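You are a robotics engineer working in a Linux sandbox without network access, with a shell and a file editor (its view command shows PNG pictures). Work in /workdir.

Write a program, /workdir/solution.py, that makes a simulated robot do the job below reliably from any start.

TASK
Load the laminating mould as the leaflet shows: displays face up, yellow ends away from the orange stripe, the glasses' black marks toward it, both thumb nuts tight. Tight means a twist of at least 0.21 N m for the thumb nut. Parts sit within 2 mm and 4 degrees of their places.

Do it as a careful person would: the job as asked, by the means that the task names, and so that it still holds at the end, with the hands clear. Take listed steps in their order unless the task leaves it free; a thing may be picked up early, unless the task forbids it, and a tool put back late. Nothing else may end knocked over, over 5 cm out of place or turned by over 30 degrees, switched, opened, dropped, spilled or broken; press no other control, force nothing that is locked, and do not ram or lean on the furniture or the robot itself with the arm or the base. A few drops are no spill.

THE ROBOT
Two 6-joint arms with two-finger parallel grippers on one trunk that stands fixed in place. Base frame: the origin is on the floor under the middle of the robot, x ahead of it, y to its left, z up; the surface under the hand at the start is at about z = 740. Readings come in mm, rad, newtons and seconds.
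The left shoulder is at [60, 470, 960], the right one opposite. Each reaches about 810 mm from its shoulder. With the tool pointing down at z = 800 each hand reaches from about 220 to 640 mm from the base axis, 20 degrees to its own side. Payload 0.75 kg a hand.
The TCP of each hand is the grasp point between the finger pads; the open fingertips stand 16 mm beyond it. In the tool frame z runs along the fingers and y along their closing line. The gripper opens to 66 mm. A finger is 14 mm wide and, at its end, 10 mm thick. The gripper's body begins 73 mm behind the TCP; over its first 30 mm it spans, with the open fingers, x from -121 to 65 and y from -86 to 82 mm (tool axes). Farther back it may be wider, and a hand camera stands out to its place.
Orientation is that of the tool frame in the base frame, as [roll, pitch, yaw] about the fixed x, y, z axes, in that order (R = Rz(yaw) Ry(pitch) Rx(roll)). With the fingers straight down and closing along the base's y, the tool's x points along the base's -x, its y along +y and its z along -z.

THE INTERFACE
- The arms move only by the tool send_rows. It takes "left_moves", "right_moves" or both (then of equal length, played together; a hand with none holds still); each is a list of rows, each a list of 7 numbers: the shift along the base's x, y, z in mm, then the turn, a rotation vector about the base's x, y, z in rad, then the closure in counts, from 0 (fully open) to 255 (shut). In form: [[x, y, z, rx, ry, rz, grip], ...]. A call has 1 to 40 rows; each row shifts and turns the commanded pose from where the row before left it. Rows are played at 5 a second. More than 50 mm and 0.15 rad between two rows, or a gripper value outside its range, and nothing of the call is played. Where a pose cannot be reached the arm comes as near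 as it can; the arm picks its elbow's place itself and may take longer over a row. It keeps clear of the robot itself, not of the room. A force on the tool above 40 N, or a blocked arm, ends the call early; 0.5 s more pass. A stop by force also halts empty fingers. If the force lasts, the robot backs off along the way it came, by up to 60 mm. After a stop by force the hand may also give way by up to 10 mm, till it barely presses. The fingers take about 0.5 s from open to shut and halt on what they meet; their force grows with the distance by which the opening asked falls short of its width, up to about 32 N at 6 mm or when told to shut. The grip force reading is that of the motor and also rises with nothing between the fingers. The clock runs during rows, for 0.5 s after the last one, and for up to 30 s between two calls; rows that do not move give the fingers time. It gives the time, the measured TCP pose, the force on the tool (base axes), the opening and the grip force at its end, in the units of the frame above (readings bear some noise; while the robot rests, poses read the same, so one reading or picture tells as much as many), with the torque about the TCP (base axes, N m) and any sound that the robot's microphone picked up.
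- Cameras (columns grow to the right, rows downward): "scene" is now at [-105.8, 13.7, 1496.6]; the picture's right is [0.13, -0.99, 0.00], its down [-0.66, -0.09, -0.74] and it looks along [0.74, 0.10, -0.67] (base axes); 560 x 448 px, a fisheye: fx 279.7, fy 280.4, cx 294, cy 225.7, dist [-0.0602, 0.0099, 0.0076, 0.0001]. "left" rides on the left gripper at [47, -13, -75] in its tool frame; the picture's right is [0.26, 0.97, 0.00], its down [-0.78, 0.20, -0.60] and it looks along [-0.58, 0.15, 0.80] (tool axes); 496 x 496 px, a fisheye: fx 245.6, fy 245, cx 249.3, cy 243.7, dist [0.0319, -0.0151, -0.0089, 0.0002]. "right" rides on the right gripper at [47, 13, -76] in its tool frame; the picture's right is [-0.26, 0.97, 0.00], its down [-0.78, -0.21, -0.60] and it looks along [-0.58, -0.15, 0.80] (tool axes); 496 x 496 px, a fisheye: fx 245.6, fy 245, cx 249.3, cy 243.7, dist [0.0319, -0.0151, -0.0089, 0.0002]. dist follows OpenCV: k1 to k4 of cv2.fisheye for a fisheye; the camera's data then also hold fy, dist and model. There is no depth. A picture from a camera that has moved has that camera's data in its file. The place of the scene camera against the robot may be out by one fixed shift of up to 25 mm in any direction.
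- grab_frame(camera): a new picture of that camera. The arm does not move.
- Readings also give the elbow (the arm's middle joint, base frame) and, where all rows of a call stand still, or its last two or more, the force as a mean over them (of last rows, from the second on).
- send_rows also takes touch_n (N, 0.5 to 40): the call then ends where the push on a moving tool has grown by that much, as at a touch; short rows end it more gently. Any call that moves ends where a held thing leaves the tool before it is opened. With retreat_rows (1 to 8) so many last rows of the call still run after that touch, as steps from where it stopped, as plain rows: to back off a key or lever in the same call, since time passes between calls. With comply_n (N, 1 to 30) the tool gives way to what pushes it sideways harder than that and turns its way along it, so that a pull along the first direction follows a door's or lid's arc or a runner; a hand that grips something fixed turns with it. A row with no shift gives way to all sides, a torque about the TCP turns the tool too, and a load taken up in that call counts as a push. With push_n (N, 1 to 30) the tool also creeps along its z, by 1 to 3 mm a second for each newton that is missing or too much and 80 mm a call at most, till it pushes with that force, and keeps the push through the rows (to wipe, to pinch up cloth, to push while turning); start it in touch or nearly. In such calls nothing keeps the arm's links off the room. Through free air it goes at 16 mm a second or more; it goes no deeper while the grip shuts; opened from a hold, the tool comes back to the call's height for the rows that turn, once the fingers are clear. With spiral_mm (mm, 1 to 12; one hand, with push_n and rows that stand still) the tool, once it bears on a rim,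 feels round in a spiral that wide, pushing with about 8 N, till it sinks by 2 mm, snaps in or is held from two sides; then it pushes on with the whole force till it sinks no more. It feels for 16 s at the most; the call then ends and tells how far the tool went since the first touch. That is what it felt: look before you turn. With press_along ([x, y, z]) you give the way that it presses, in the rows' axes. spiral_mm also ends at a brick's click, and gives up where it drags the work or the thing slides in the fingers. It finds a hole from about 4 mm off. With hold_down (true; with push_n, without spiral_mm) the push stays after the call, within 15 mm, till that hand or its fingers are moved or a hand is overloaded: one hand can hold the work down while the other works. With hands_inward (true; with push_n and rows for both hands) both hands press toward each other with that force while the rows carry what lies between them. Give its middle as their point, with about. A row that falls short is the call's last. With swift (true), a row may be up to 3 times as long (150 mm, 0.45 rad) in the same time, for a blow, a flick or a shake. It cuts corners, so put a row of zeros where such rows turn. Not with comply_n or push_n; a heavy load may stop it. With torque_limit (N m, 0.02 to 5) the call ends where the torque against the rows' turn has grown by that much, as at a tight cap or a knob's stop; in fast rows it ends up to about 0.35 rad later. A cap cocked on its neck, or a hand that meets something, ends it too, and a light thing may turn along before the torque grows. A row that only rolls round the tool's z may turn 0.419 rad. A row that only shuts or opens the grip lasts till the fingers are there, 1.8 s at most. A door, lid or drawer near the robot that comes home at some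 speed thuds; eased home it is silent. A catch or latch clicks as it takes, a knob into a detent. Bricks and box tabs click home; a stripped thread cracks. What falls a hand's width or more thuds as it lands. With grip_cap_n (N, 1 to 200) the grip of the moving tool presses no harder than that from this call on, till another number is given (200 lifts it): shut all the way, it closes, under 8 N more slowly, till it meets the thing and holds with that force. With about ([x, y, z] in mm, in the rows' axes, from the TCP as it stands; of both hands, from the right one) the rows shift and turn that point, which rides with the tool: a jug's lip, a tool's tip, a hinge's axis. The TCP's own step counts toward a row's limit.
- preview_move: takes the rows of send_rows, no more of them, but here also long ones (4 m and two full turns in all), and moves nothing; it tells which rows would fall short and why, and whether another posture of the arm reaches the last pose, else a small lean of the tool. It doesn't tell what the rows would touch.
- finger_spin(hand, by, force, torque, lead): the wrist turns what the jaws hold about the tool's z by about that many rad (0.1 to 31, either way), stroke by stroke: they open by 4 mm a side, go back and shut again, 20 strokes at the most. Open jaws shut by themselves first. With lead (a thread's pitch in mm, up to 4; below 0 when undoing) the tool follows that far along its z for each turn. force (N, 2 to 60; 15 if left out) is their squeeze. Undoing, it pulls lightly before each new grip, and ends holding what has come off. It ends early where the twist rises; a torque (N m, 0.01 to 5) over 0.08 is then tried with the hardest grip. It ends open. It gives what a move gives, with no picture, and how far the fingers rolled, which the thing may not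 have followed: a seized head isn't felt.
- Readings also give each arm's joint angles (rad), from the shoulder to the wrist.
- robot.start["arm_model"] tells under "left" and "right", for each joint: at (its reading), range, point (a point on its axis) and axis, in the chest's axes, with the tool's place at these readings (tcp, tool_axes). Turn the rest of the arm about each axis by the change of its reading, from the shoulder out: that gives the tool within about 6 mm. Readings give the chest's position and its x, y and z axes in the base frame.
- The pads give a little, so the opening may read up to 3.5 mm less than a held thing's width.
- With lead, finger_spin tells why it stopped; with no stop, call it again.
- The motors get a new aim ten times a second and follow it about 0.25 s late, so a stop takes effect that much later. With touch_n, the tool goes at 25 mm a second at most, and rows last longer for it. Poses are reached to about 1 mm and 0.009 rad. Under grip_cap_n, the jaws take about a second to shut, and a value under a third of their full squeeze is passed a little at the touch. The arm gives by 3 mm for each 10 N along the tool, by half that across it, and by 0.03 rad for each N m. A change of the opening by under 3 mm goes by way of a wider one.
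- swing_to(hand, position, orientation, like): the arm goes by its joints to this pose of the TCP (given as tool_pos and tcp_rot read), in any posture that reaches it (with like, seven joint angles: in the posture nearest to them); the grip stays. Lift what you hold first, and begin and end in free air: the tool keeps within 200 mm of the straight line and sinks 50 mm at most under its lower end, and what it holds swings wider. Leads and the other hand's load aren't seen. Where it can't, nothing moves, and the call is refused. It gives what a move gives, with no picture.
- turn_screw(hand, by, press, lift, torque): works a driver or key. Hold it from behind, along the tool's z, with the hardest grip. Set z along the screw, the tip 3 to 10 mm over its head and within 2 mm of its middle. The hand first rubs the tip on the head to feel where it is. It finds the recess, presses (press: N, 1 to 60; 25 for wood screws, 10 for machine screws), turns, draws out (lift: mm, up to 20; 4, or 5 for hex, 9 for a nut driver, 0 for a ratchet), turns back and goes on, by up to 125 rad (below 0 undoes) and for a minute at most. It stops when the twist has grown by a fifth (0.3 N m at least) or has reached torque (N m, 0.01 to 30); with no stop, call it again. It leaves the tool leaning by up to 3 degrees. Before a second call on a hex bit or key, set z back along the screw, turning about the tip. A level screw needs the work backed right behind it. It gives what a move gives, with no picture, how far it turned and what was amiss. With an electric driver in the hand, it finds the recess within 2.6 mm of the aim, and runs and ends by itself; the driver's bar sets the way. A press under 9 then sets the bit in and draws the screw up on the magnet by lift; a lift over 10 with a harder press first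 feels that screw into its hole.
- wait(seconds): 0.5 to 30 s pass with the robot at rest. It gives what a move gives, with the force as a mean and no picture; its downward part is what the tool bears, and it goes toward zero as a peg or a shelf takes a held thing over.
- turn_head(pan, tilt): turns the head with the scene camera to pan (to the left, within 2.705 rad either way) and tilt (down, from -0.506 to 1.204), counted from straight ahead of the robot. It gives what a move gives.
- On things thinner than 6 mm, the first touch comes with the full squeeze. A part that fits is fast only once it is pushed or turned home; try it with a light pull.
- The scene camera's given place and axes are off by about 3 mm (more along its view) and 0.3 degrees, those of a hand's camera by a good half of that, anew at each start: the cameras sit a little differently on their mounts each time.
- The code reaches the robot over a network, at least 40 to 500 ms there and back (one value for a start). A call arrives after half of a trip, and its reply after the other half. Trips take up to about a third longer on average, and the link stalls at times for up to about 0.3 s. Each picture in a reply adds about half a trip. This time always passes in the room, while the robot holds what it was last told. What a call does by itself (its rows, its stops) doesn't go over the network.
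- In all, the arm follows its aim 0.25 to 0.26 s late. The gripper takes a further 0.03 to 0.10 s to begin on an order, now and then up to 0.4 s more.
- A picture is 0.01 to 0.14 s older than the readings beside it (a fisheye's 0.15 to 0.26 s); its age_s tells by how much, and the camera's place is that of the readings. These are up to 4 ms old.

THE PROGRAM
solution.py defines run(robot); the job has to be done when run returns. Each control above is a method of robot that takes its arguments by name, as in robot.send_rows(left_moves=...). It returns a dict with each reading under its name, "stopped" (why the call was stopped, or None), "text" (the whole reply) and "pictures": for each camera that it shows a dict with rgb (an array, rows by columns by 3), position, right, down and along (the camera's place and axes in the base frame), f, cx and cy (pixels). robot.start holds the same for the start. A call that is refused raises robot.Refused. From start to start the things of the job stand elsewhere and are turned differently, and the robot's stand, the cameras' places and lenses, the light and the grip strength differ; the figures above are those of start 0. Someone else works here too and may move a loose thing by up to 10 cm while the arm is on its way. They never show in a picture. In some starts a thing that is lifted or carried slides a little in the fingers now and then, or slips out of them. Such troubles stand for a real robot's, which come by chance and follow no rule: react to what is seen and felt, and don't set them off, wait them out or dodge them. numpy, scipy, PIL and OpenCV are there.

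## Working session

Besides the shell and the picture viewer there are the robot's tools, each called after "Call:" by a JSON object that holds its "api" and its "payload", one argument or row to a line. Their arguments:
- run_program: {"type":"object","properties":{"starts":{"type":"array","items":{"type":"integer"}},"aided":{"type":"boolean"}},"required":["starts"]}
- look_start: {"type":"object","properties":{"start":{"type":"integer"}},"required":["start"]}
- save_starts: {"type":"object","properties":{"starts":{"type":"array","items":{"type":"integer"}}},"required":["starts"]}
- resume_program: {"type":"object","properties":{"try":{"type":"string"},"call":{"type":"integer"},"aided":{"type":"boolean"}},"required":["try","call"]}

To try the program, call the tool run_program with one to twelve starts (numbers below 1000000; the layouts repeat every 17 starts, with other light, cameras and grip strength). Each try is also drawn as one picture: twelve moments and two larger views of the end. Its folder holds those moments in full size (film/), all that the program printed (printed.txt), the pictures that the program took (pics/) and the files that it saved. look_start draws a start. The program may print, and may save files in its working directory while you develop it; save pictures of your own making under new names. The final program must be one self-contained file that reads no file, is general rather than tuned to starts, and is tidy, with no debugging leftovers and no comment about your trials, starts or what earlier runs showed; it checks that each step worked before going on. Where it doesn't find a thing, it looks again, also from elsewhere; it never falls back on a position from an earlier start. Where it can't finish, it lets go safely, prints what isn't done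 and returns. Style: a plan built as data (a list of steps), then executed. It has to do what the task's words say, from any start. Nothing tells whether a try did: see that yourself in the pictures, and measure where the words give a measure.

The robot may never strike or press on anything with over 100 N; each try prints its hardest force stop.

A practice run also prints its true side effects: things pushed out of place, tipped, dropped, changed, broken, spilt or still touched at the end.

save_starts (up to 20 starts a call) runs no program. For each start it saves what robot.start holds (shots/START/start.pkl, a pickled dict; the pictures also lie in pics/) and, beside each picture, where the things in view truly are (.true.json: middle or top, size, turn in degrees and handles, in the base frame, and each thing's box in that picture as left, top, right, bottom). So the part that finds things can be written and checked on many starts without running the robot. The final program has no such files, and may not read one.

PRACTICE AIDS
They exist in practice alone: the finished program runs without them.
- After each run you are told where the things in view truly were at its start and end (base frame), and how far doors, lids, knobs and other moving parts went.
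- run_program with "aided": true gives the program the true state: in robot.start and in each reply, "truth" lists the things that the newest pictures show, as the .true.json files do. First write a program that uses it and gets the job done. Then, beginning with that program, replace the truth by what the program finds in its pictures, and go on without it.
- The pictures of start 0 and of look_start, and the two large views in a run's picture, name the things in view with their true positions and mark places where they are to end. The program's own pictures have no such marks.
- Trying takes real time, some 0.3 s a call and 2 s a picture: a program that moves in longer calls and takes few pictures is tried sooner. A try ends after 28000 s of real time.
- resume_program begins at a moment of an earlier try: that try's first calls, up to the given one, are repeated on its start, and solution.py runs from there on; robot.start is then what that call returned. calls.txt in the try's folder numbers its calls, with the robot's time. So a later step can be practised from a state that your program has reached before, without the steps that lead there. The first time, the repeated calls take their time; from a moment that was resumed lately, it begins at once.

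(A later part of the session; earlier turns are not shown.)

```bash
cd /workdir && wc -l src/* && ls dev runs
```

```text
    91 src/10_math.py
   116 src/20_solids.py
   104 src/25_parts.py
   104 src/30_view.py
    43 src/32_fingers.py
   144 src/35_fit.py
    57 src/37_find.py
    88 src/40_linkage.py
   101 src/45_belief.py
   207 src/50_arm.py
    98 src/55_ground.py
   171 src/60_bench.py
   138 src/62_guess.py
    75 src/65_stock.py
   101 src/70_holds.py
   115 src/72_routes.py
    89 src/74_shoves.py
   214 src/80_handling.py
   117 src/85_job.py
  2173 total
dev:
aid.py
ba.py
build.py
cache.py
e1.py
e2.py
e3.py
e4.py
e5.py
e6.py
head.py
kin.py
layouts.py
lib.py
o
o2
prof
reach.py
rec.py
replay.py
sv.py
t1.pkl
t1.py
t10.pkl
t10.py
t11.py
t12.py
t13.py
t14.py
t15.py
t16.py
t17.py
t18.py
t19.py
t2.py
t20.py
t21.py
t22.py
t23.py
t24.py
t25.py
t26.py
t27.py
t28.py
t29.py
t3.py
t30.py
t31.py
t32.py
t4.pkl
t4.py
t5.py
t6.py
t7.py
t8.py
t9.py
u.py
v.py

runs:
002_start1
003_start1
004_start1
005_start1
006_start1
006_start2
006_start3
006_start4
007_start1
007_start5
008_start0
008_start1
008_start14
009_start14
010_start0
010_start1
010_start14
011_start0
011_start15
011_start6
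011_start9
012_start1
012_start10
012_start11
012_start12
012_start13
012_start16
012_start2
012_start3
012_start4
012_start5
012_start7
012_start8
013_start1
013_start11
013_start5
```

```bash
cd /workdir && cat src/80_handling.py src/85_job.py
```

```text
# ---------------------------------------------------------------- taking, drawing along and putting down

def recognise(bench, view, thing):
    """Tells whether a picture shows the thing at its place or close by."""
    if bench.sight(view, thing)[1]:
        return True
    thing.loosen(*(([5, 5, 0.1], [0.03, 0.03, 2]) if thing.kind.big and thing.carrier is None else ([5, 5, 3], [5, 5, 6])))
    return bench.sight(view, thing, 0.58)[1]


def look_at(bench, arm, thing):
    """Sees a thing from where the hand is or else from a better place, and gives that picture."""
    view, earlier = arm.picture(), [arm.q]
    while not recognise(bench, view, thing):
        if len(earlier) == 3:
            raise Lost(thing)
        view = bench.view_of(arm, apply(thing.T, thing.shape.corners), 150 + thing.shape.radius / 2, 240 + thing.shape.radius / 2, earlier)
        earlier.append(arm.q)
    return view


def inspect(bench, arm, thing, tool):
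    """Looks at a thing and what lies about it, from above the pose in which the hand is to work on it."""
    bench.travel(arm, arm.solve(shift(z=60) @ tool))
    view = look_at(bench, arm, thing)
    for other in bench.neighbours(thing) + bench.all(REST) * (thing.kind in SHEETS):
        bench.sight(view, other)
    if thing.kind in SHEETS:
        stack(bench, [view], thing)
        bench.lay(thing)
    thing.fresh = True


def hover(bench, arm, thing, tool, gap):
    """Brings the fingertips just over a pose that is given in a thing's frame. Gives their height, or None if the thing lies otherwise than planned."""
    planned = thing.T
    height = 7 - bench.ground().over(planned @ tool, np.r_[both_fingers(FINGERTIP, gap), both_fingers(FINGERTIP, 0)], 6)
    bench.travel(arm, arm.solve(shift(z=height) @ planned @ tool))
    arm.settle(shift(z=height) @ thing.T @ tool, 2.0, 1)
    seen = recognise(bench, arm.picture(), thing)
    if not seen or norm(between(planned, thing.T) * [1, 1, 1, 60, 60, 60]) > 5:
        thing.fresh, thing.misses = False, thing.misses + (not seen)
        return None
    if gap < OPEN:
        arm.jaws(gap, 3)
    note('settled', arm.settle(shift(z=height) @ thing.T @ tool, 1.0))
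    return height


def stir(bench, thing):
    """Takes note that a thing is being moved, and that those it touches may move too."""
    for other in bench.neighbours(thing):
        other.fresh = False
        other.loosen(*(([3, 3, 1.5], [2, 2, 3]) if thing in other.under else ([0.7, 0.7, 0], [0, 0, 0.7])))
    bench.uncover(thing)
    thing.fresh = False


def holding(arm):
    return -4.5 < arm.gap - arm.hold.width < 3.5


def let_go(bench, arm, gap, height):
    """Opens the jaws and lifts the hand clear."""
    arm.jaws(gap, 4)
    if arm.load:
        arm.load.hand_to(None)
    arm.load = None
    arm.follow(arm.line(shift(z=height) @ arm.T), 10)
    if gap < OPEN:
        arm.jaws(OPEN, 3)


def watch_load(bench, arm, *others):
    """Makes sure that the hand still holds its load, and sees how that sits in the fingers."""
    thing = arm.load
    if not holding(arm):
        let_go(bench, arm, OPEN, 30)
        raise Lost(thing)
    view = arm.picture()
    thing.loosen(0.6, 1.0)
    seen = recognise(bench, view, thing)
    if not seen:
        thing.loosen(8, 15)
        seen = bench.sight(view, thing)[1]
    for other in others:
        if not bench.sight(view, other, 0.4)[1] and other is bench.mould:
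            raise Lost(other)
    return seen


def take(bench, leg):
    arm, thing, hold, grip = leg.arm, leg.thing, leg.hold, GRIPS[leg.thing.kind]
    height = hover(bench, arm, thing, hold.before, hold.gap)
    if height is None:
        return
    arm.follow(arm.line(shift(z=-grip.press) @ thing.T @ hold.before), 6, free=not grip.press)
    note('down', between(thing.T @ hold.before, arm.T) * D6, arm.reply[arm.hand + '_ft_force'])
    arm.jaws(0, 6, grip_cap_n=grip.force)
    note('closed', arm.gap, arm.reply[arm.hand + '_grip_force'], between(thing.T @ hold.before, arm.T) * D6)
    arm.hold = hold
    if not holding(arm):
        thing.loosen([4, 4, 1], [1, 1, 5])
        thing.fresh, thing.misses = False, thing.misses + 1
        let_go(bench, arm, hold.gap, height + 10)
        raise Trouble(f"the fingers missed the {thing.kind.name}")
    stir(bench, thing)
    thing.hand_to(arm)
    thing.put(inv(hold.after), 2, [3, 3, 2 + np.degrees(norm(between(hold.before, hold.after)[3:]))])
    arm.load = thing
    arm.follow(arm.line(shift(z=height + 8) @ arm.T), 6)
    watch_load(bench, arm)
    note('in hand', arm.gap, between(inv(hold.after), thing.local) * D6, thing.ends)


def shove(bench, move):
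    arm, thing = move.arm, move.thing
    height = hover(bench, arm, thing, move.tools[0], move.gap)
    if height is None:
        return
    tools = shift(z=-3.5) @ thing.T @ move.tools
    arm.follow(arm.line(tools[0]), 4, free=False)
    note('pressed', between(tools[0], arm.T) * D6, arm.reply[arm.hand + '_ft_force'])
    arm.follow(arm.solve(tools), 6, free=False)
    note('drawn', between(tools[-1], arm.T) * D6, arm.reply[arm.hand + '_ft_force'])
    stir(bench, thing)
    doubt = 3 + 0.15 * norm(move.to[:2, 3])
    thing.put(thing.T @ move.to, [doubt, doubt, 3], [4, 4, 4 + 0.3 * np.degrees(abs(yaw_of(move.to)))])
    thing.shoves += 1
    for rest in bench.all(REST):
        rest.loosen([2, 2, 0], [0, 0, 0.5])
    let_go(bench, arm, move.gap, 50)
    planned = thing.T
    view = look_at(bench, arm, thing)
    note('shoved', between(planned, thing.T) * D6)
    for other in overlapping(bench, thing):
        other.under.append(thing)


def lower(bench, leg):
    """Brings the load down to its place. Gives the place in the mould's frame and the height it came from,
    or None if the load has slid in the fingers and the carry has to be planned anew."""
    arm, thing, mould = leg.arm, leg.thing, bench.mould
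    on_mould = norm(leg.to[:2, 3] - mould.T[:2, 3]) < 140
    place, held = inv(mould.T) @ leg.to, thing.local
    marks = [mould] if on_mould else [rest for rest in bench.all(REST) if leg.to[2, 3] > TABLE + 2]

    def aim(height):
        return shift(z=height) @ (mould.T @ place if on_mould else leg.to) @ inv(thing.local)

    height = max(3 - bench.ground().over(leg.to, skin(thing.shape), 4), 8)
    bench.travel(arm, arm.solve(aim(height + 8)))
    for above in (height, height) if leg.final else (height,):
        if not watch_load(bench, arm, *marks):
            raise Trouble(f"the {thing.kind.name} is not seen in the hand")
        if norm(between(held, thing.local) * [1, 1, 1, 60, 60, 60]) > 5:
            return None
        note('settled', arm.settle(aim(above), 0.7 if leg.final else 2.0))
    drop = GRIPS[thing.kind].drop if leg.final else 1.5
    arm.follow(arm.line(aim(drop)), 4, free=False)
    watch_load(bench, arm, *marks[:on_mould])
    off = between(aim(drop) @ thing.local, thing.T)
    note('lowered', off * D6, arm.reply[arm.hand + '_ft_force'])
    if leg.final and (off[2] > 3 or norm(off[3:5]) > 0.05 or norm(off[:2]) > 2.5):
        arm.follow(arm.line(aim(height + 4)), 4)
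        raise Trouble(f"the {thing.kind.name} did not go in")
    return place, height


def seated(thing, place, local):
    off = between(place, local)
    note('seated?', off * D6)
    return norm(off[:2]) < 1.7 and abs(off[2]) < 2.0 and norm(off[3:5]) < 0.035 and (abs(off[5]) < 0.04 or thing.kind is NUT)


def put(bench, leg):
    arm, thing, grip = leg.arm, leg.thing, GRIPS[leg.thing.kind]
    lowered = lower(bench, leg)
    if lowered is None:
        return
    place, height = lowered
    if leg.final and thing.kind is NUT:
        tighten(bench, arm, place)
    let_go(bench, arm, min(grip.release - grip.width + arm.hold.width, OPEN), 50)
    if leg.final:
        thing.hand_to(bench.mould)
        thing.put(place, [1.5, 1.5, 2.5], 2)
        thing.hand_to(None)
    else:
        thing.put(leg.to, [2, 2, 1], [1.5, 1.5, 3])
    thing.misses = thing.shoves = 0
    view = look_at(bench, arm, thing)
    if leg.final:
        bench.sight(view, bench.mould, 0.4)
        if not seated(thing, place, inv(bench.mould.T) @ thing.T):
            raise Trouble(f"the {thing.kind.name} is not seated")
        thing.hand_to(bench.mould)
        thing.put(place, 0.4, 0.4)


def tighten(bench, arm, place):
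    nut = arm.load
    arm.follow(arm.line(shift(z=-5) @ arm.T), 3, free=False)
    note('on stud', (inv(bench.mould.T) @ nut.T)[:3, 3], arm.reply[arm.hand + '_ft_force'], arm.q)
    watch_load(bench, arm, bench.mould)
    note('on stud', (inv(bench.mould.T) @ nut.T)[:3, 3], nut.local[:3, 3])
    for _ in range(5):
        arm.take(bench.robot.finger_spin(hand=arm.hand, by=31, force=15, torque=0.3, lead=1.25))
        note(arm.reply['text'].split('time:')[0], arm.reply['text'][-300:], (inv(bench.mould.T) @ arm.T)[:3, 3], arm.gap, arm.q, arm.reply['time'])
        arm.picture()
        if 'twist' in arm.reply['text'] or arm.reply['stopped']:
            break
    arm.lose_aim()

# ---------------------------------------------------------------- the job

@dataclass
class Step:
    """All things of one kind go to their places. A place lists, in the mould's frame, the poses that are right for it."""
    text: str
    kind: Kind
    places: list


def in_bays(z, *turns):
    return [np.array([flat(x, 0, z, turn) for turn in turns]) for x in (-BAY, BAY)]


PLAN = [
    Step("set the end guides on their pins, arms inward", GUIDE,
         [np.array([flat(x, y, DECK, np.pi * (y > 0))]) for x in (-BAY, BAY) for y in (PIN_Y, -PIN_Y)]),
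    Step("lay a pad in each bay", PAD, in_bays(BED, 0, np.pi)),
    Step("lay the displays on the pads, yellow ends away from the stripe", DISPLAY, in_bays(BED + 4, 0)),
    Step("lay the glasses on the displays, black marks toward the stripe", GLASS, in_bays(BED + 6, 0)),
    Step("set the press plate over the studs", PLATE, [np.array([flat(0, 0, BED + 7, turn) for turn in (0, np.pi)])]),
    Step("tighten a thumb nut on each stud", NUT,
         [np.array([flat(x, 0, STUD_TOP + 0.5, turn) for turn in np.arange(12) * np.pi / 6]) for x in (-STUD_X, STUD_X)]),
]


def open_places(bench, step):
    done = [thing.local[:2, 3] for thing in bench.all(step.kind) if thing.carrier is bench.mould]
    return [place for place in step.places if all(norm(place[0, :2, 3] - at) > 10 for at in done)]


def choose(bench, step):
    """The thing to load next and its place: the easiest pair of the best sharing out."""
    things, places = [thing for thing in bench.all(step.kind) if thing.carrier is not bench.mould], open_places(bench, step)
    risks = np.zeros((len(things), len(places)))
    for row, thing in zip(risks, things):
        routes = Routes(bench, thing, *bench.covers(thing))
        legs = [routes.best(bench.mould.T @ place) for place in places]
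        row[:] = [leg.risk if leg else 12 for leg in legs]

    def order(pair):
        thing = things[pair[0]]
        on_mould = thing.carrier is not None or norm(thing.T[:2, 3] - bench.mould.T[:2, 3]) < 130
        return risks[pair] + 20 * len(bench.covers(thing)) - 100 * on_mould

    i, j = min(zip(*linear_sum_assignment(risks)), key=order)
    return things[i], places[j]


def advance(bench, thing, place):
    """Makes one move toward getting a thing to its place."""
    def goals(other):
        places = [place] if other is thing else next(step.places for step in PLAN if step.kind is other.kind)
        return bench.mould.T @ np.concatenate(places)

    held = [arm.load for arm in bench.arms if arm.load]
    first = (held + [other for other in [thing] + bench.covers(thing) if not other.under] + [thing])[0]
    move = next_move(bench, first, goals, first is not thing)
    note('MOVE', describe(move) if move else None)
    if move is None:
        arm = min(bench.arms, key=lambda arm: norm(arm.linkage.shoulder - first.T[:3, 3]))
        if not held:
            bench.view_of(arm, apply(first.T, first.shape.corners), 150, 240)
            look_at(bench, arm, first)
        raise Trouble(f"no hand gets at the {first.kind.name}")
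    if held:
        put(bench, move)
    elif not move.thing.fresh:
        inspect(bench, move.arm, move.thing, move.thing.T @ (move.tools[0] if isinstance(move, Shove) else move.hold.before))
    else:
        (shove if isinstance(move, Shove) else take)(bench, move)


def seek(bench, kind, near):
    """Looks for the missing things of a kind: first about a place, then all over the table."""
    for low, high in ((np.maximum(near - 150, LOW), np.minimum(near + 150, HIGH)), (LOW, HIGH)):
        if discover(bench, bench.survey(low, high), [kind], low, high):
            return
    raise Trouble(f"a {kind.name} is not to be found")


def carry_out(bench, step):
    """Does one step of the plan; a trouble leads to a new look and a new try."""
    troubles, thing, lost = 0, None, bench.mould.T[:2, 3]
    for _ in range(40 * len(step.places)):
        if not open_places(bench, step):
            return
        try:
            if all(other.carrier is bench.mould for other in bench.all(step.kind)):
                seek(bench, step.kind, lost)
            if thing not in bench.things or thing.carrier is bench.mould:
                thing, place = choose(bench, step)
            advance(bench, thing, place)
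        except Trouble as trouble:
            note('TROUBLE', trouble)
            troubles += 1
            if troubles > 8:
                raise
            if isinstance(trouble, Lost) and trouble.thing is not bench.mould:
                lost = trouble.thing.T[:2, 3]
                bench.forget(trouble.thing)
                seek(bench, trouble.thing.kind, lost)
    raise Trouble("it took too many moves")


def run(robot):
    bench, left = Bench(robot), list(PLAN)
    try:
        take_stock(bench)
        while left:
            carry_out(bench, left[0])
            left.pop(0)
    except Trouble as trouble:
        print(f"Stopped: {trouble}. Not done:", "; ".join(step.text for step in left))
    for arm in bench.arms:
        bench.travel(arm, arm.parked)
```

```bash
cd /workdir && cat src/10_math.py src/20_solids.py src/25_parts.py src/30_view.py src/32_fingers.py
```

```text
import functools
import itertools
from dataclasses import dataclass, field

import cv2
import numpy as np
from scipy.optimize import linear_sum_assignment
from scipy.spatial.transform import Rotation

TABLE, OPEN = 740.0, 66.0
LOW, HIGH = np.array([240.0, -520.0]), np.array([760.0, 560.0])     # corners of the table's working part
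BACK = np.array([600.0, -900.0]), np.array([900.0, 600.0])          # those of the part where the leaflets stand
HANDS = ("left", "right")
DOWN = np.diag([-1.0, 1.0, -1.0])


# ---------------------------------------------------------------- rigid motions

def rot(v):
    return cv2.Rodrigues(np.array(v, float))[0]


def rotvec(R):
    return Rotation.from_matrix(R).as_rotvec()


def pose(R=None, p=(0, 0, 0)):
    T = np.eye(4)
    if R is not None:
        T[:3, :3] = R
    T[:3, 3] = p
    return T


def shift(x=0.0, y=0.0, z=0.0):
    return pose(None, (x, y, z))


def flat(x, y, z, yaw=0.0):
    return pose(rot((0, 0, yaw)), (x, y, z))


def inv(T):
    return pose(T[:3, :3].T, -T[:3, :3].T @ T[:3, 3])


def apply(T, points):
    return np.asarray(points, float) @ T[:3, :3].T + T[:3, 3]


def nudge(d):
    """The pose made of the shift d[:3] and the turn d[3:]."""
    return pose(rot(d[3:]), d[:3])


def between(A, B):
    """The d for which A @ nudge(d) is B."""
    D = inv(A) @ B
    return np.r_[D[:3, 3], rotvec(D[:3, :3])]


def adjoint(T):
    """Carries a small nudge of the frame T over to the frame in which T is given."""
    R = T[:3, :3]
    return np.block([[R, np.cross(T[:3, 3], R.T).T], [np.zeros((3, 3)), R]])


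def yaw_of(T):
    return np.arctan2(T[1, 0], T[0, 0])


def tilt_of(T):
    return np.arccos(np.clip(T[2, 2], -1, 1))


def wrap(angle):
    return (angle + np.pi) % (2 * np.pi) - np.pi


def unit(v):
    return v / np.maximum(np.linalg.norm(v, axis=-1, keepdims=True), 1e-9)


def norm(v):
    return np.linalg.norm(v, axis=-1)


def spread(mm, degrees):
    """Covariance of a pose from its standard deviations."""
    return np.diag(np.r_[np.ones(3) * mm, np.radians(np.ones(3) * degrees)] ** 2)


# ---------------------------------------------------------------- solid models

# What rises from outside to inside at an edge: any colour, or one mix of red, green and blue.
ANY, RED, BLUE, YELLOW, LIGHT, DARK = range(6)
MIXES = np.array([[0, 0, 0], [1, -1, 0], [-1.5, 0, 1.5], [0.75, 0.75, -1.5], [0.2, 0.3, 0.5], [-0.33, -0.33, -0.33]], np.float32)


def rect(x0, x1, y0, y1):
    return np.array([[x0, y0], [x1, y0], [x1, y1], [x0, y1]], float)


def disc(x, y, radius, sides=16):
    a = np.arange(sides) * 2 * np.pi / sides
    return np.c_[x + radius * np.cos(a), y + radius * np.sin(a)]


def rounded(hx, hy, radius, steps=4, x=0.0, y=0.0):
    """Outline of a rectangle with round corners, anticlockwise."""
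    points = []
    for k, (sx, sy) in enumerate(((1, 1), (-1, 1), (-1, -1), (1, -1))):
        for a in (k + np.arange(steps + 1) / steps) * np.pi / 2:
            points.append([x + sx * (hx - radius) + radius * np.cos(a),
                           y + sy * (hy - radius) + radius * np.sin(a)])
    return np.array(points)


def at_height(outline, z):
    return np.c_[outline, np.full(len(outline), float(z))]


class Solid:
    """A convex body between two outlines. Its edges are (from, to, normal, normal, outline only, cue)."""

    def __init__(self, low, z0, z1, high=None, edges="top side foot", cue=ANY):
        a, b = at_height(low, z0), at_height(low if high is None else high, z1)
        a2, b2 = np.roll(a, -1, 0), np.roll(b, -1, 0)
        sides = unit(np.cross(b2 - a, b - a2))
        sides *= np.sign(((a - np.r_[a, b].mean(0)) * sides).sum(1))[:, None]
        up = np.array([0, 0, 1.0])
        self.points = np.r_[a, b]
        normals = np.r_[sides, [up, -up]]
        self.planes = np.c_[normals, (self.points @ normals.T).max(0)]
        self.edges = []
        for i, n in enumerate(sides):
            if "top" in edges or "rim" in edges:
                self.edges.append((b[i], b2[i], up, n, "rim" in edges, cue))
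            if "foot" in edges:
                self.edges.append((a[i], a2[i], -up, n, False, cue))
            if "side" in edges:
                self.edges.append((a[i], b[i], sides[i - 1], n, sides[i - 1] @ n > 0.6, cue))


def drawn(outline, z, cue=ANY, sides=None):
    """Edges of a mark on a level face."""
    p, up = at_height(outline, z), np.array([0, 0, 1.0])
    return [(p[i], p[(i + 1) % len(p)], up, up, False, cue) for i in sides or range(len(p))]


class Shape:
    """Solids and marks, with sample points along their edges."""

    def __init__(self, solids, marks=(), step=2.0, counts=None):
        self.solids = solids
        self.planes = np.vstack([s.planes for s in solids])
        self.starts = np.cumsum([0] + [len(s.planes) for s in solids[:-1]])
        self.corners = np.vstack([s.points for s in solids])
        self.centre = (self.corners.min(0) + self.corners.max(0)) / 2
        self.radius = norm(self.corners - self.centre).max()
        edges = [e for s in solids for e in s.edges] + list(marks)
        if not edges:
            return
        a, b, n1, n2, outline = (np.array([e[k] for e in edges]) for k in range(5))
        self.counts = np.ceil(norm(b - a) / step).astype(int) if counts is None else counts
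        self.edge = np.repeat(np.arange(len(edges)), self.counts)
        t = np.concatenate([(np.arange(n) + 0.5) / n for n in self.counts])
        i = self.edge
        self.points = a[i] + t[:, None] * (b - a)[i]
        self.along = unit(b - a)[i]
        self.length = (norm(b - a) / self.counts)[i]
        self.n1, self.n2, self.outline = n1[i], n2[i], outline[i]
        self.cue = np.array([e[5] for e in edges])[i]
        self.marked = (self.n1 * self.n2).sum(1) > 0.9999
        self.outward = unit(np.where(self.marked[:, None], np.cross(self.along, self.n1), self.n1 + self.n2))
        into1, into2 = np.cross(self.along, self.n1), np.cross(self.along, self.n2)
        into1 *= -np.sign((into1 * self.n2).sum(1))[:, None]
        into2 *= -np.sign((into2 * self.n1).sum(1))[:, None]
        covered = [self.depth(self.points + 0.2 * (n + into)) > 0 for n, into in ((self.n1, into1), (self.n2, into2))]
        beyond = [self.depth(self.points - 0.2 * (n + into)) > 0 for n, into in ((self.n1, into1), (self.n2, into2))]
        standing = self.depth(self.points + 0.2 * self.outward) > 0
        seam = (covered[0] & beyond[1] | covered[1] & beyond[0]) & ~standing
        self.real = self.marked | ~(seam | covered[0] & covered[1])
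        self.hollow = standing & ~self.marked

    def depth(self, points):
        """How far each point lies inside the body (negative outside)."""
        out = points @ self.planes[:, :3].T - self.planes[:, 3]
        return -np.maximum.reduceat(out, self.starts, axis=1).min(1)

    def hides(self, eye, points, margin=-0.1):
        """Whether the body, grown by the margin, lies between the eye and each point."""
        room = self.planes[:, 3] + margin - self.planes[:, :3] @ eye
        slope = (points - eye) @ self.planes[:, :3].T
        t = room / np.where(np.abs(slope) < 1e-9, 1e-9, slope)
        enter = np.maximum.reduceat(np.where(slope < 0, t, 0), self.starts, axis=1)
        leave = np.minimum.reduceat(np.where(slope >= 0, t, 1), self.starts, axis=1)
        return (enter < np.minimum(leave, 1)).any(1)

    def visible(self, eye):
        """Indices of the edge samples that face the eye and that the body itself does not hide."""
        sight = unit(eye - self.points)
        f1, f2 = (sight * self.n1).sum(1), (sight * self.n2).sum(1)
        facing = np.where(self.hollow, (f1 > 0) | (f2 > 0), np.where(self.outline, f1 * f2 < 0, (f1 > 0) | (f2 > 0)))
        i = np.flatnonzero(self.real & facing)
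        return i[~self.hides(eye, self.points[i])]


# ---------------------------------------------------------------- the parts (mm; z = 0 is the underside)

# The mould's x runs along its long side, its y toward the orange stripe.
DECK, BED, BAY, PIN_Y, STUD_X, STUD_TOP = 14.0, 24.0, 48.0, 70.35, 104.0, 53.0


def mould_shape():
    solids = [Solid(rect(-119, 119, -84.2, 84.2), 3.3, DECK, cue=BLUE)]
    for side in (-1, 1):
        x = side * BAY
        solids.append(Solid(rect(x - 24.9, x + 24.9, -55.9, 55.9), DECK, BED))
        solids.append(Solid(disc(side * STUD_X, 0, 3.95), DECK, 52.5, edges="rim side foot"))
        for pin in itertools.product((x - 22, x + 22), (-PIN_Y, PIN_Y)):
            solids.append(Solid(disc(*pin, 2.95, 12), DECK, 22.5, edges="side foot"))
            solids.append(Solid(disc(*pin, 2.95, 12), 22.5, 26.5, disc(*pin, 1.2, 12), edges="side rim"))
    return Shape(solids, drawn(rect(-119, 119, 79, 84.2), DECK, YELLOW, [0]))


def guide_shape():
    """The origin lies between the two holes; the arms point along y."""
    solids = [Solid(rect(-37, 37, -7, 7.2), 0, 18.6, cue=LIGHT),
              Solid(rect(-29.4, 29.4, 2.8, 7.2), 18.6, 21.6, rect(-29.4, 29.4, 2.8, 3.55))]
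    for side in (-1, 1):
        arm, ridge = (rect(*sorted((side * inner, side * 37)), 7.2, 21.1) for inner in (29.4, 31.8))
        solids += [Solid(arm, 0, 18.6, cue=LIGHT), Solid(arm, 18.6, 21.7, ridge, cue=LIGHT)]
    return Shape(solids, drawn(disc(-22, 0, 3.43), 18.6, DARK) + drawn(disc(22, 0, 3.43), 18.6, DARK), step=1.5)


def plate_shape():
    solids = [Solid(rect(-118, 118, -62, 62), 6, 12, cue=BLUE, edges="top side"),
              Solid(rounded(9.7, 31.8, 2, 2), 12, 37.8, edges="rim foot", cue=DARK)]
    solids += [Solid(rect(x - 27, x + 27, -54, 54), 0, 6, edges="") for x in (-BAY, BAY)]
    return Shape(solids, drawn(disc(-STUD_X, 0, 4.84), 12) + drawn(disc(STUD_X, 0, 4.84), 12))


def nut_shape():
    solids = [Solid(disc(0, 0, 15, 12), 4.7, 16, cue=YELLOW), Solid(disc(0, 0, 8, 12), 0, 4.7, edges="")]
    return Shape(solids, drawn(disc(0, 0, 4.5, 12), 16, DARK), step=1.5)


def rest_shape():
    ribs = [Solid(rect(x - 16.5, x + 16.5, -45, 45), 3.5, 11) for x in 88.5 * (np.arange(6) - 2.5)]
    return Shape([Solid(rect(-258, 258, -55, 55), 0, 3.5, cue=BLUE, edges="top")] + ribs, step=3.0)


def pad_shape():
    return Shape([Solid(SHEET, 0, 4, edges="rim foot", cue=RED)], step=1.5)


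def display_shape():
    """The yellow end lies toward -y."""
    marks = drawn(rounded(28, 62.3, 5.3), 2, DARK) + drawn(rect(-15.3, 15.3, -62.4, -54.8), 2, YELLOW)
    return Shape([Solid(SHEET, 0, 2, edges="")], marks + drawn(disc(0, 55.5, 2.1, 8), 2, LIGHT), step=1.5)


def glass_shape():
    """The black mark lies toward +y."""
    marks = drawn(rect(-25.6, 25.6, -50.3, 50.5), 1, DARK) + drawn(rect(-6.7, 6.7, 55.6, 58), 1, DARK)
    return Shape([Solid(SHEET, 0, 1, edges="rim", cue=LIGHT)], marks, step=1.5)


def board_shape():
    """A leaflet board. Its foot runs along x and it leans back toward y."""
    foot = rect(-211, 211, 0, 2)
    return Shape([Solid(foot, 2, 265, foot + [0, 147], edges="top side")], drawn(foot, 2, LIGHT, [0]), step=5.0)


def swatch(x, y, z, cue, contrast, beside):
    """A mark that tells one end from the other: points on it, points beside it, and how they differ."""
    on = np.array([[u, y, z] for u in x])
    return on, on + beside, MIXES[cue] / contrast


@dataclass(eq=False)
class Kind:
    name: str
    shape: Shape
    count: int
    level: float            # the height of the edges by which it is found
    turned: tuple           # the range of turns in which it has to be sought
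    mark: tuple = None      # what tells one end from the other

    @property
    def height(self):
        return self.shape.corners[:, 2].max()

    @property
    def big(self):
        return self.shape.radius > 100


SHEET, ANY_WAY, EITHER_WAY = rounded(29, 63, 6.4), (0, 2 * np.pi), (0, np.pi)
BOARD = Kind("leaflet", board_shape(), 2, 2.0, (-1.9, -1.25))
REST = Kind("sheet rest", rest_shape(), 1, 7.0, EITHER_WAY)
MOULD = Kind("mould", mould_shape(), 1, DECK, ANY_WAY, swatch(range(-110, 111, 20), 81.6, DECK, RED, 20, (0, -12, 0)))
GUIDE = Kind("end guide", guide_shape(), 4, 18.6, ANY_WAY)
PAD = Kind("pad", pad_shape(), 2, 4.0, EITHER_WAY)
DISPLAY = Kind("display", display_shape(), 2, 2.0, ANY_WAY, swatch(range(-12, 13, 4), -58.6, 2, YELLOW, 60, (0, 9, 0)))
GLASS = Kind("glass", glass_shape(), 2, 1.0, EITHER_WAY, swatch(range(-4, 5, 2), 56.8, 1, DARK, 50, (14, 0, 0)))
PLATE = Kind("press plate", plate_shape(), 1, 12.0, EITHER_WAY)
NUT = Kind("thumb nut", nut_shape(), 2, 16.0, (0, np.pi / 6))
SHEETS = (PAD, DISPLAY, GLASS)
HALF_TURN = flat(0, 0, 0, np.pi)

# ---------------------------------------------------------------- pictures

class Image:
    """Colours, and where they show the table and not the robot."""

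    def __init__(self, rgb, clear):
        self.rgb, self.clear, self.known_ridges = rgb, clear, {}

    @property
    @functools.lru_cache(24)
    def smooth(self):
        return cv2.GaussianBlur(self.rgb.astype(np.float32), (0, 0), 0.6)

    def sample(self, pixels):
        grid = pixels.reshape(len(pixels), -1, 2).astype(np.float32)
        return cv2.remap(self.smooth, grid, None, cv2.INTER_LINEAR).reshape(pixels.shape[:-1] + (3,))

    def shows(self, pixels):
        h, w = self.clear.shape
        ij = np.rint(pixels).astype(int)
        return self.clear[np.clip(ij[..., 1], 0, h - 1), np.clip(ij[..., 0], 0, w - 1)] > 0

    def ridges(self, cue):
        """The pixels that lie on edges, with their strength and their inward direction."""
        if cue not in self.known_ridges:
            gx, gy = (cv2.Sobel(self.smooth, cv2.CV_32F, a, b) / 8 for a, b in ((1, 0), (0, 1)))
            if cue == ANY:
                xx, yy, xy = ((a * b) @ np.full(3, 1 / 3, np.float32) for a, b in ((gx, gx), (gy, gy), (gx, gy)))
                size, angle = np.sqrt(xx + yy), 0.5 * np.arctan2(2 * xy, xx - yy)
            else:
                gx, gy = gx @ MIXES[cue], gy @ MIXES[cue]
                size, angle = np.hypot(gx, gy), np.arctan2(gy, gx)
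            x, y = np.meshgrid(*(np.arange(n, dtype=np.float32) for n in size.shape[::-1]))
            ridge = (self.clear > 0) & (size > 1.2)
            for s in (1, -1):
                ridge &= size >= cv2.remap(size, x + s * np.cos(angle), y + s * np.sin(angle), cv2.INTER_LINEAR)
            self.known_ridges[cue] = np.c_[x[ridge], y[ridge]], size[ridge] ** 2 / (size[ridge] ** 2 + 4.0 ** 2), angle[ridge]
        return self.known_ridges[cue]

    def edge_maps(self, cue, corner, size, cell=1):
        """For each of 16 inward directions, how near each cell of a window lies to an edge of that direction (0 to 255)."""
        pixels, strength, angle = self.ridges(cue)
        cells = np.rint((pixels - corner) / cell).astype(int)
        inside = ((cells >= 0) & (cells < size)).all(1)
        (x, y), strength, angle = cells[inside].T, strength[inside], angle[inside] * 8 / np.pi
        count = 8 if cue == ANY else 16
        layers = np.zeros((count, size[1], size[0]), np.float32)
        for k in np.rint(angle) + np.array([[-1], [0], [1]]):
            np.add.at(layers, (k.astype(int) % count, y, x), np.float32(strength * np.clip(2.2 - 1.57 * np.abs(angle - k), 0, 1)))
        maps = [cv2.convertScaleAbs(cv2.GaussianBlur(layer, (7, 7), 1.3), alpha=830 / cell) for layer in layers]
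        return np.array(maps * (16 // count))


class View(Image):
    """One picture, with its lens. T is the camera's pose as read; camera() gives it as believed."""

    def __init__(self, picture, camera=None):
        rgb = np.asarray(picture["rgb"])
        super().__init__(rgb, np.zeros(rgb.shape[:2], np.uint8))
        self.camera = camera
        self.f = np.array([picture["f"], picture["fy"]], float)
        self.c = np.array([picture["cx"], picture["cy"]], float)
        self.k = np.array(picture["dist"], float)
        axes = np.array([picture["right"], picture["down"], picture["along"]]).T
        self.T = pose(Rotation.from_matrix(axes).as_matrix(), picture["position"])
        lit = cv2.convexHull(cv2.findNonZero(cv2.medianBlur((rgb.max(2) > 40).astype(np.uint8), 5)))
        cv2.circle(self.clear, tuple(int(v) for v in self.c), int(norm(lit[:, 0] - self.c).max()) - 4, 1, -1)
        self.clear[:3] = self.clear[-3:] = self.clear[:, :3] = self.clear[:, -3:] = 0

    def bend(self, angle):
        a = angle * angle
        return angle * (1 + a * (self.k[0] + a * (self.k[1] + a * (self.k[2] + a * self.k[3]))))

    def project(self, points):
        """Pixels of points that are given in the camera's frame."""
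        r = np.maximum(np.hypot(points[..., 0], points[..., 1]), 1e-9)
        scale = self.bend(np.minimum(np.arctan2(r, points[..., 2]), 1.45)) / r
        return points[..., :2] * scale[..., None] * self.f + self.c

    def locate(self, points):
        """Pixels of points that are given in the base frame."""
        return self.project(apply(inv(self.camera()[0]), points))

    def worth(self, points):
        """How well the picture shows each point: 0 if not at all or at a slant, more the nearer it is."""
        sights = points - self.camera()[0][:3, 3]
        return self.shows(self.locate(points)) * np.clip((-unit(sights)[:, 2] - 0.5) / 0.3, 0, 1) * 250 / norm(sights)

    def from_above(self, low, high, z, cell):
        """The level z between two corners as seen from above: columns run along x, rows along y."""
        x, y = np.meshgrid(np.arange(low[0], high[0], cell), np.arange(low[1], high[1], cell))
        pixels = self.locate(np.dstack([x, y, np.full_like(x, z)]))
        clear = cv2.erode(self.shows(pixels).astype(np.uint8), np.ones((3, 3), np.uint8))
        return Image(cv2.remap(self.rgb, pixels.astype(np.float32), None, cv2.INTER_LINEAR), clear)

    def shadows(self, things, low, size, z, cell):
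        """Where things appear in such a view from above."""
        mask, eye = np.zeros(size, np.uint8), self.camera()[0][:3, 3]
        for thing in things:
            sights = apply(thing.T, thing.shape.corners) - eye
            shadow = (eye + sights * (z - eye[2]) / np.minimum(sights[:, 2:], -20))[:, :2]
            cv2.fillConvexPoly(mask, cv2.convexHull(np.rint((shadow - low) / cell).astype(np.int32)), 1)
        return cv2.dilate(mask, np.ones((3, 3), np.uint8)) > 0

# ---------------------------------------------------------------- the gripper

# One finger in the tool frame, y counted outward from its half of the opening.
TIP_FRONT, TIP_BACK = np.array([9.3, 0.5, 18.1]), np.array([-0.7, 0.1, 17.0])
ROOT_BACK, RIDGE_FRONT = np.array([-26.2, 7.1, -53.6]), np.array([17.4, 20.8, -24.8])
FINGER_PARTS = [
    np.array([TIP_FRONT, TIP_BACK, TIP_FRONT + [0, 1, 0], TIP_BACK + [0, 1.5, 0], RIDGE_FRONT, ROOT_BACK,
              [18, 4, -25], [19, 26, -34], [19, 5, -54], [19, 28, -54], [-25, 28, -54], [-25, 7, -58]]),
    np.array([[19 + 10.5 * np.cos(a), y, -47 + 10.5 * np.sin(a)] for a in np.arange(12) * np.pi / 6 for y in (6, 28)]),
    np.array(list(itertools.product((-20, 19.5), (6.5, 31), (-73, -52))), float),
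]


def on_finger(points, side, gap):
    return points * [1, side, 1] + [0, side * gap / 2, 0]


def mask_gripper(view, eye, gap):
    """Takes the gripper out of a hand camera's picture; eye is the camera's pose in the tool frame."""
    covered = np.zeros_like(view.clear)
    for part in FINGER_PARTS:
        pairs = np.array(list(itertools.combinations(part, 2)))
        for side in (1, -1):
            cloud = pairs[:, :1] + np.linspace(0, 1, 7)[:, None] * (pairs[:, 1:] - pairs[:, :1])
            pixels = view.project(apply(inv(eye), on_finger(cloud.reshape(-1, 3), side, gap)))
            cv2.fillConvexPoly(covered, cv2.convexHull(np.rint(pixels).astype(np.int32)), 1)
    a = np.linspace(0.5, 1.5, 40) * np.pi
    rail = view.project(np.c_[np.cos(a), np.sin(a), np.full(40, 0.05)] @ eye[:3, :3])
    cv2.fillPoly(covered, [np.rint(np.r_[rail, rail[::-1] + [0, 900]]).astype(np.int32)], 1)
    view.clear[cv2.dilate(covered, np.ones((9, 9), np.uint8)) > 0] = 0


def finger_lines(gap):
    """The sharp edges of both fingers, as a shape in the tool frame."""
    marks = []
    for side in (1, -1):
        for a, b, t0, t1 in ((TIP_FRONT, TIP_BACK, 0.2, 0.8), (TIP_BACK, ROOT_BACK, 0.03, 0.9), (TIP_FRONT, RIDGE_FRONT, 0.05, 0.75)):
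            ends = on_finger(np.array([a + t0 * (b - a), a + t1 * (b - a)]), side, gap)
            facing = unit(np.array([47, 0, -75]) - ends[0])
            marks.append((*ends, facing, facing, False, ANY))
    return Shape([Solid(rect(-1, 1, -1, 1), -300, -299, edges="")], marks, step=1.0)
```

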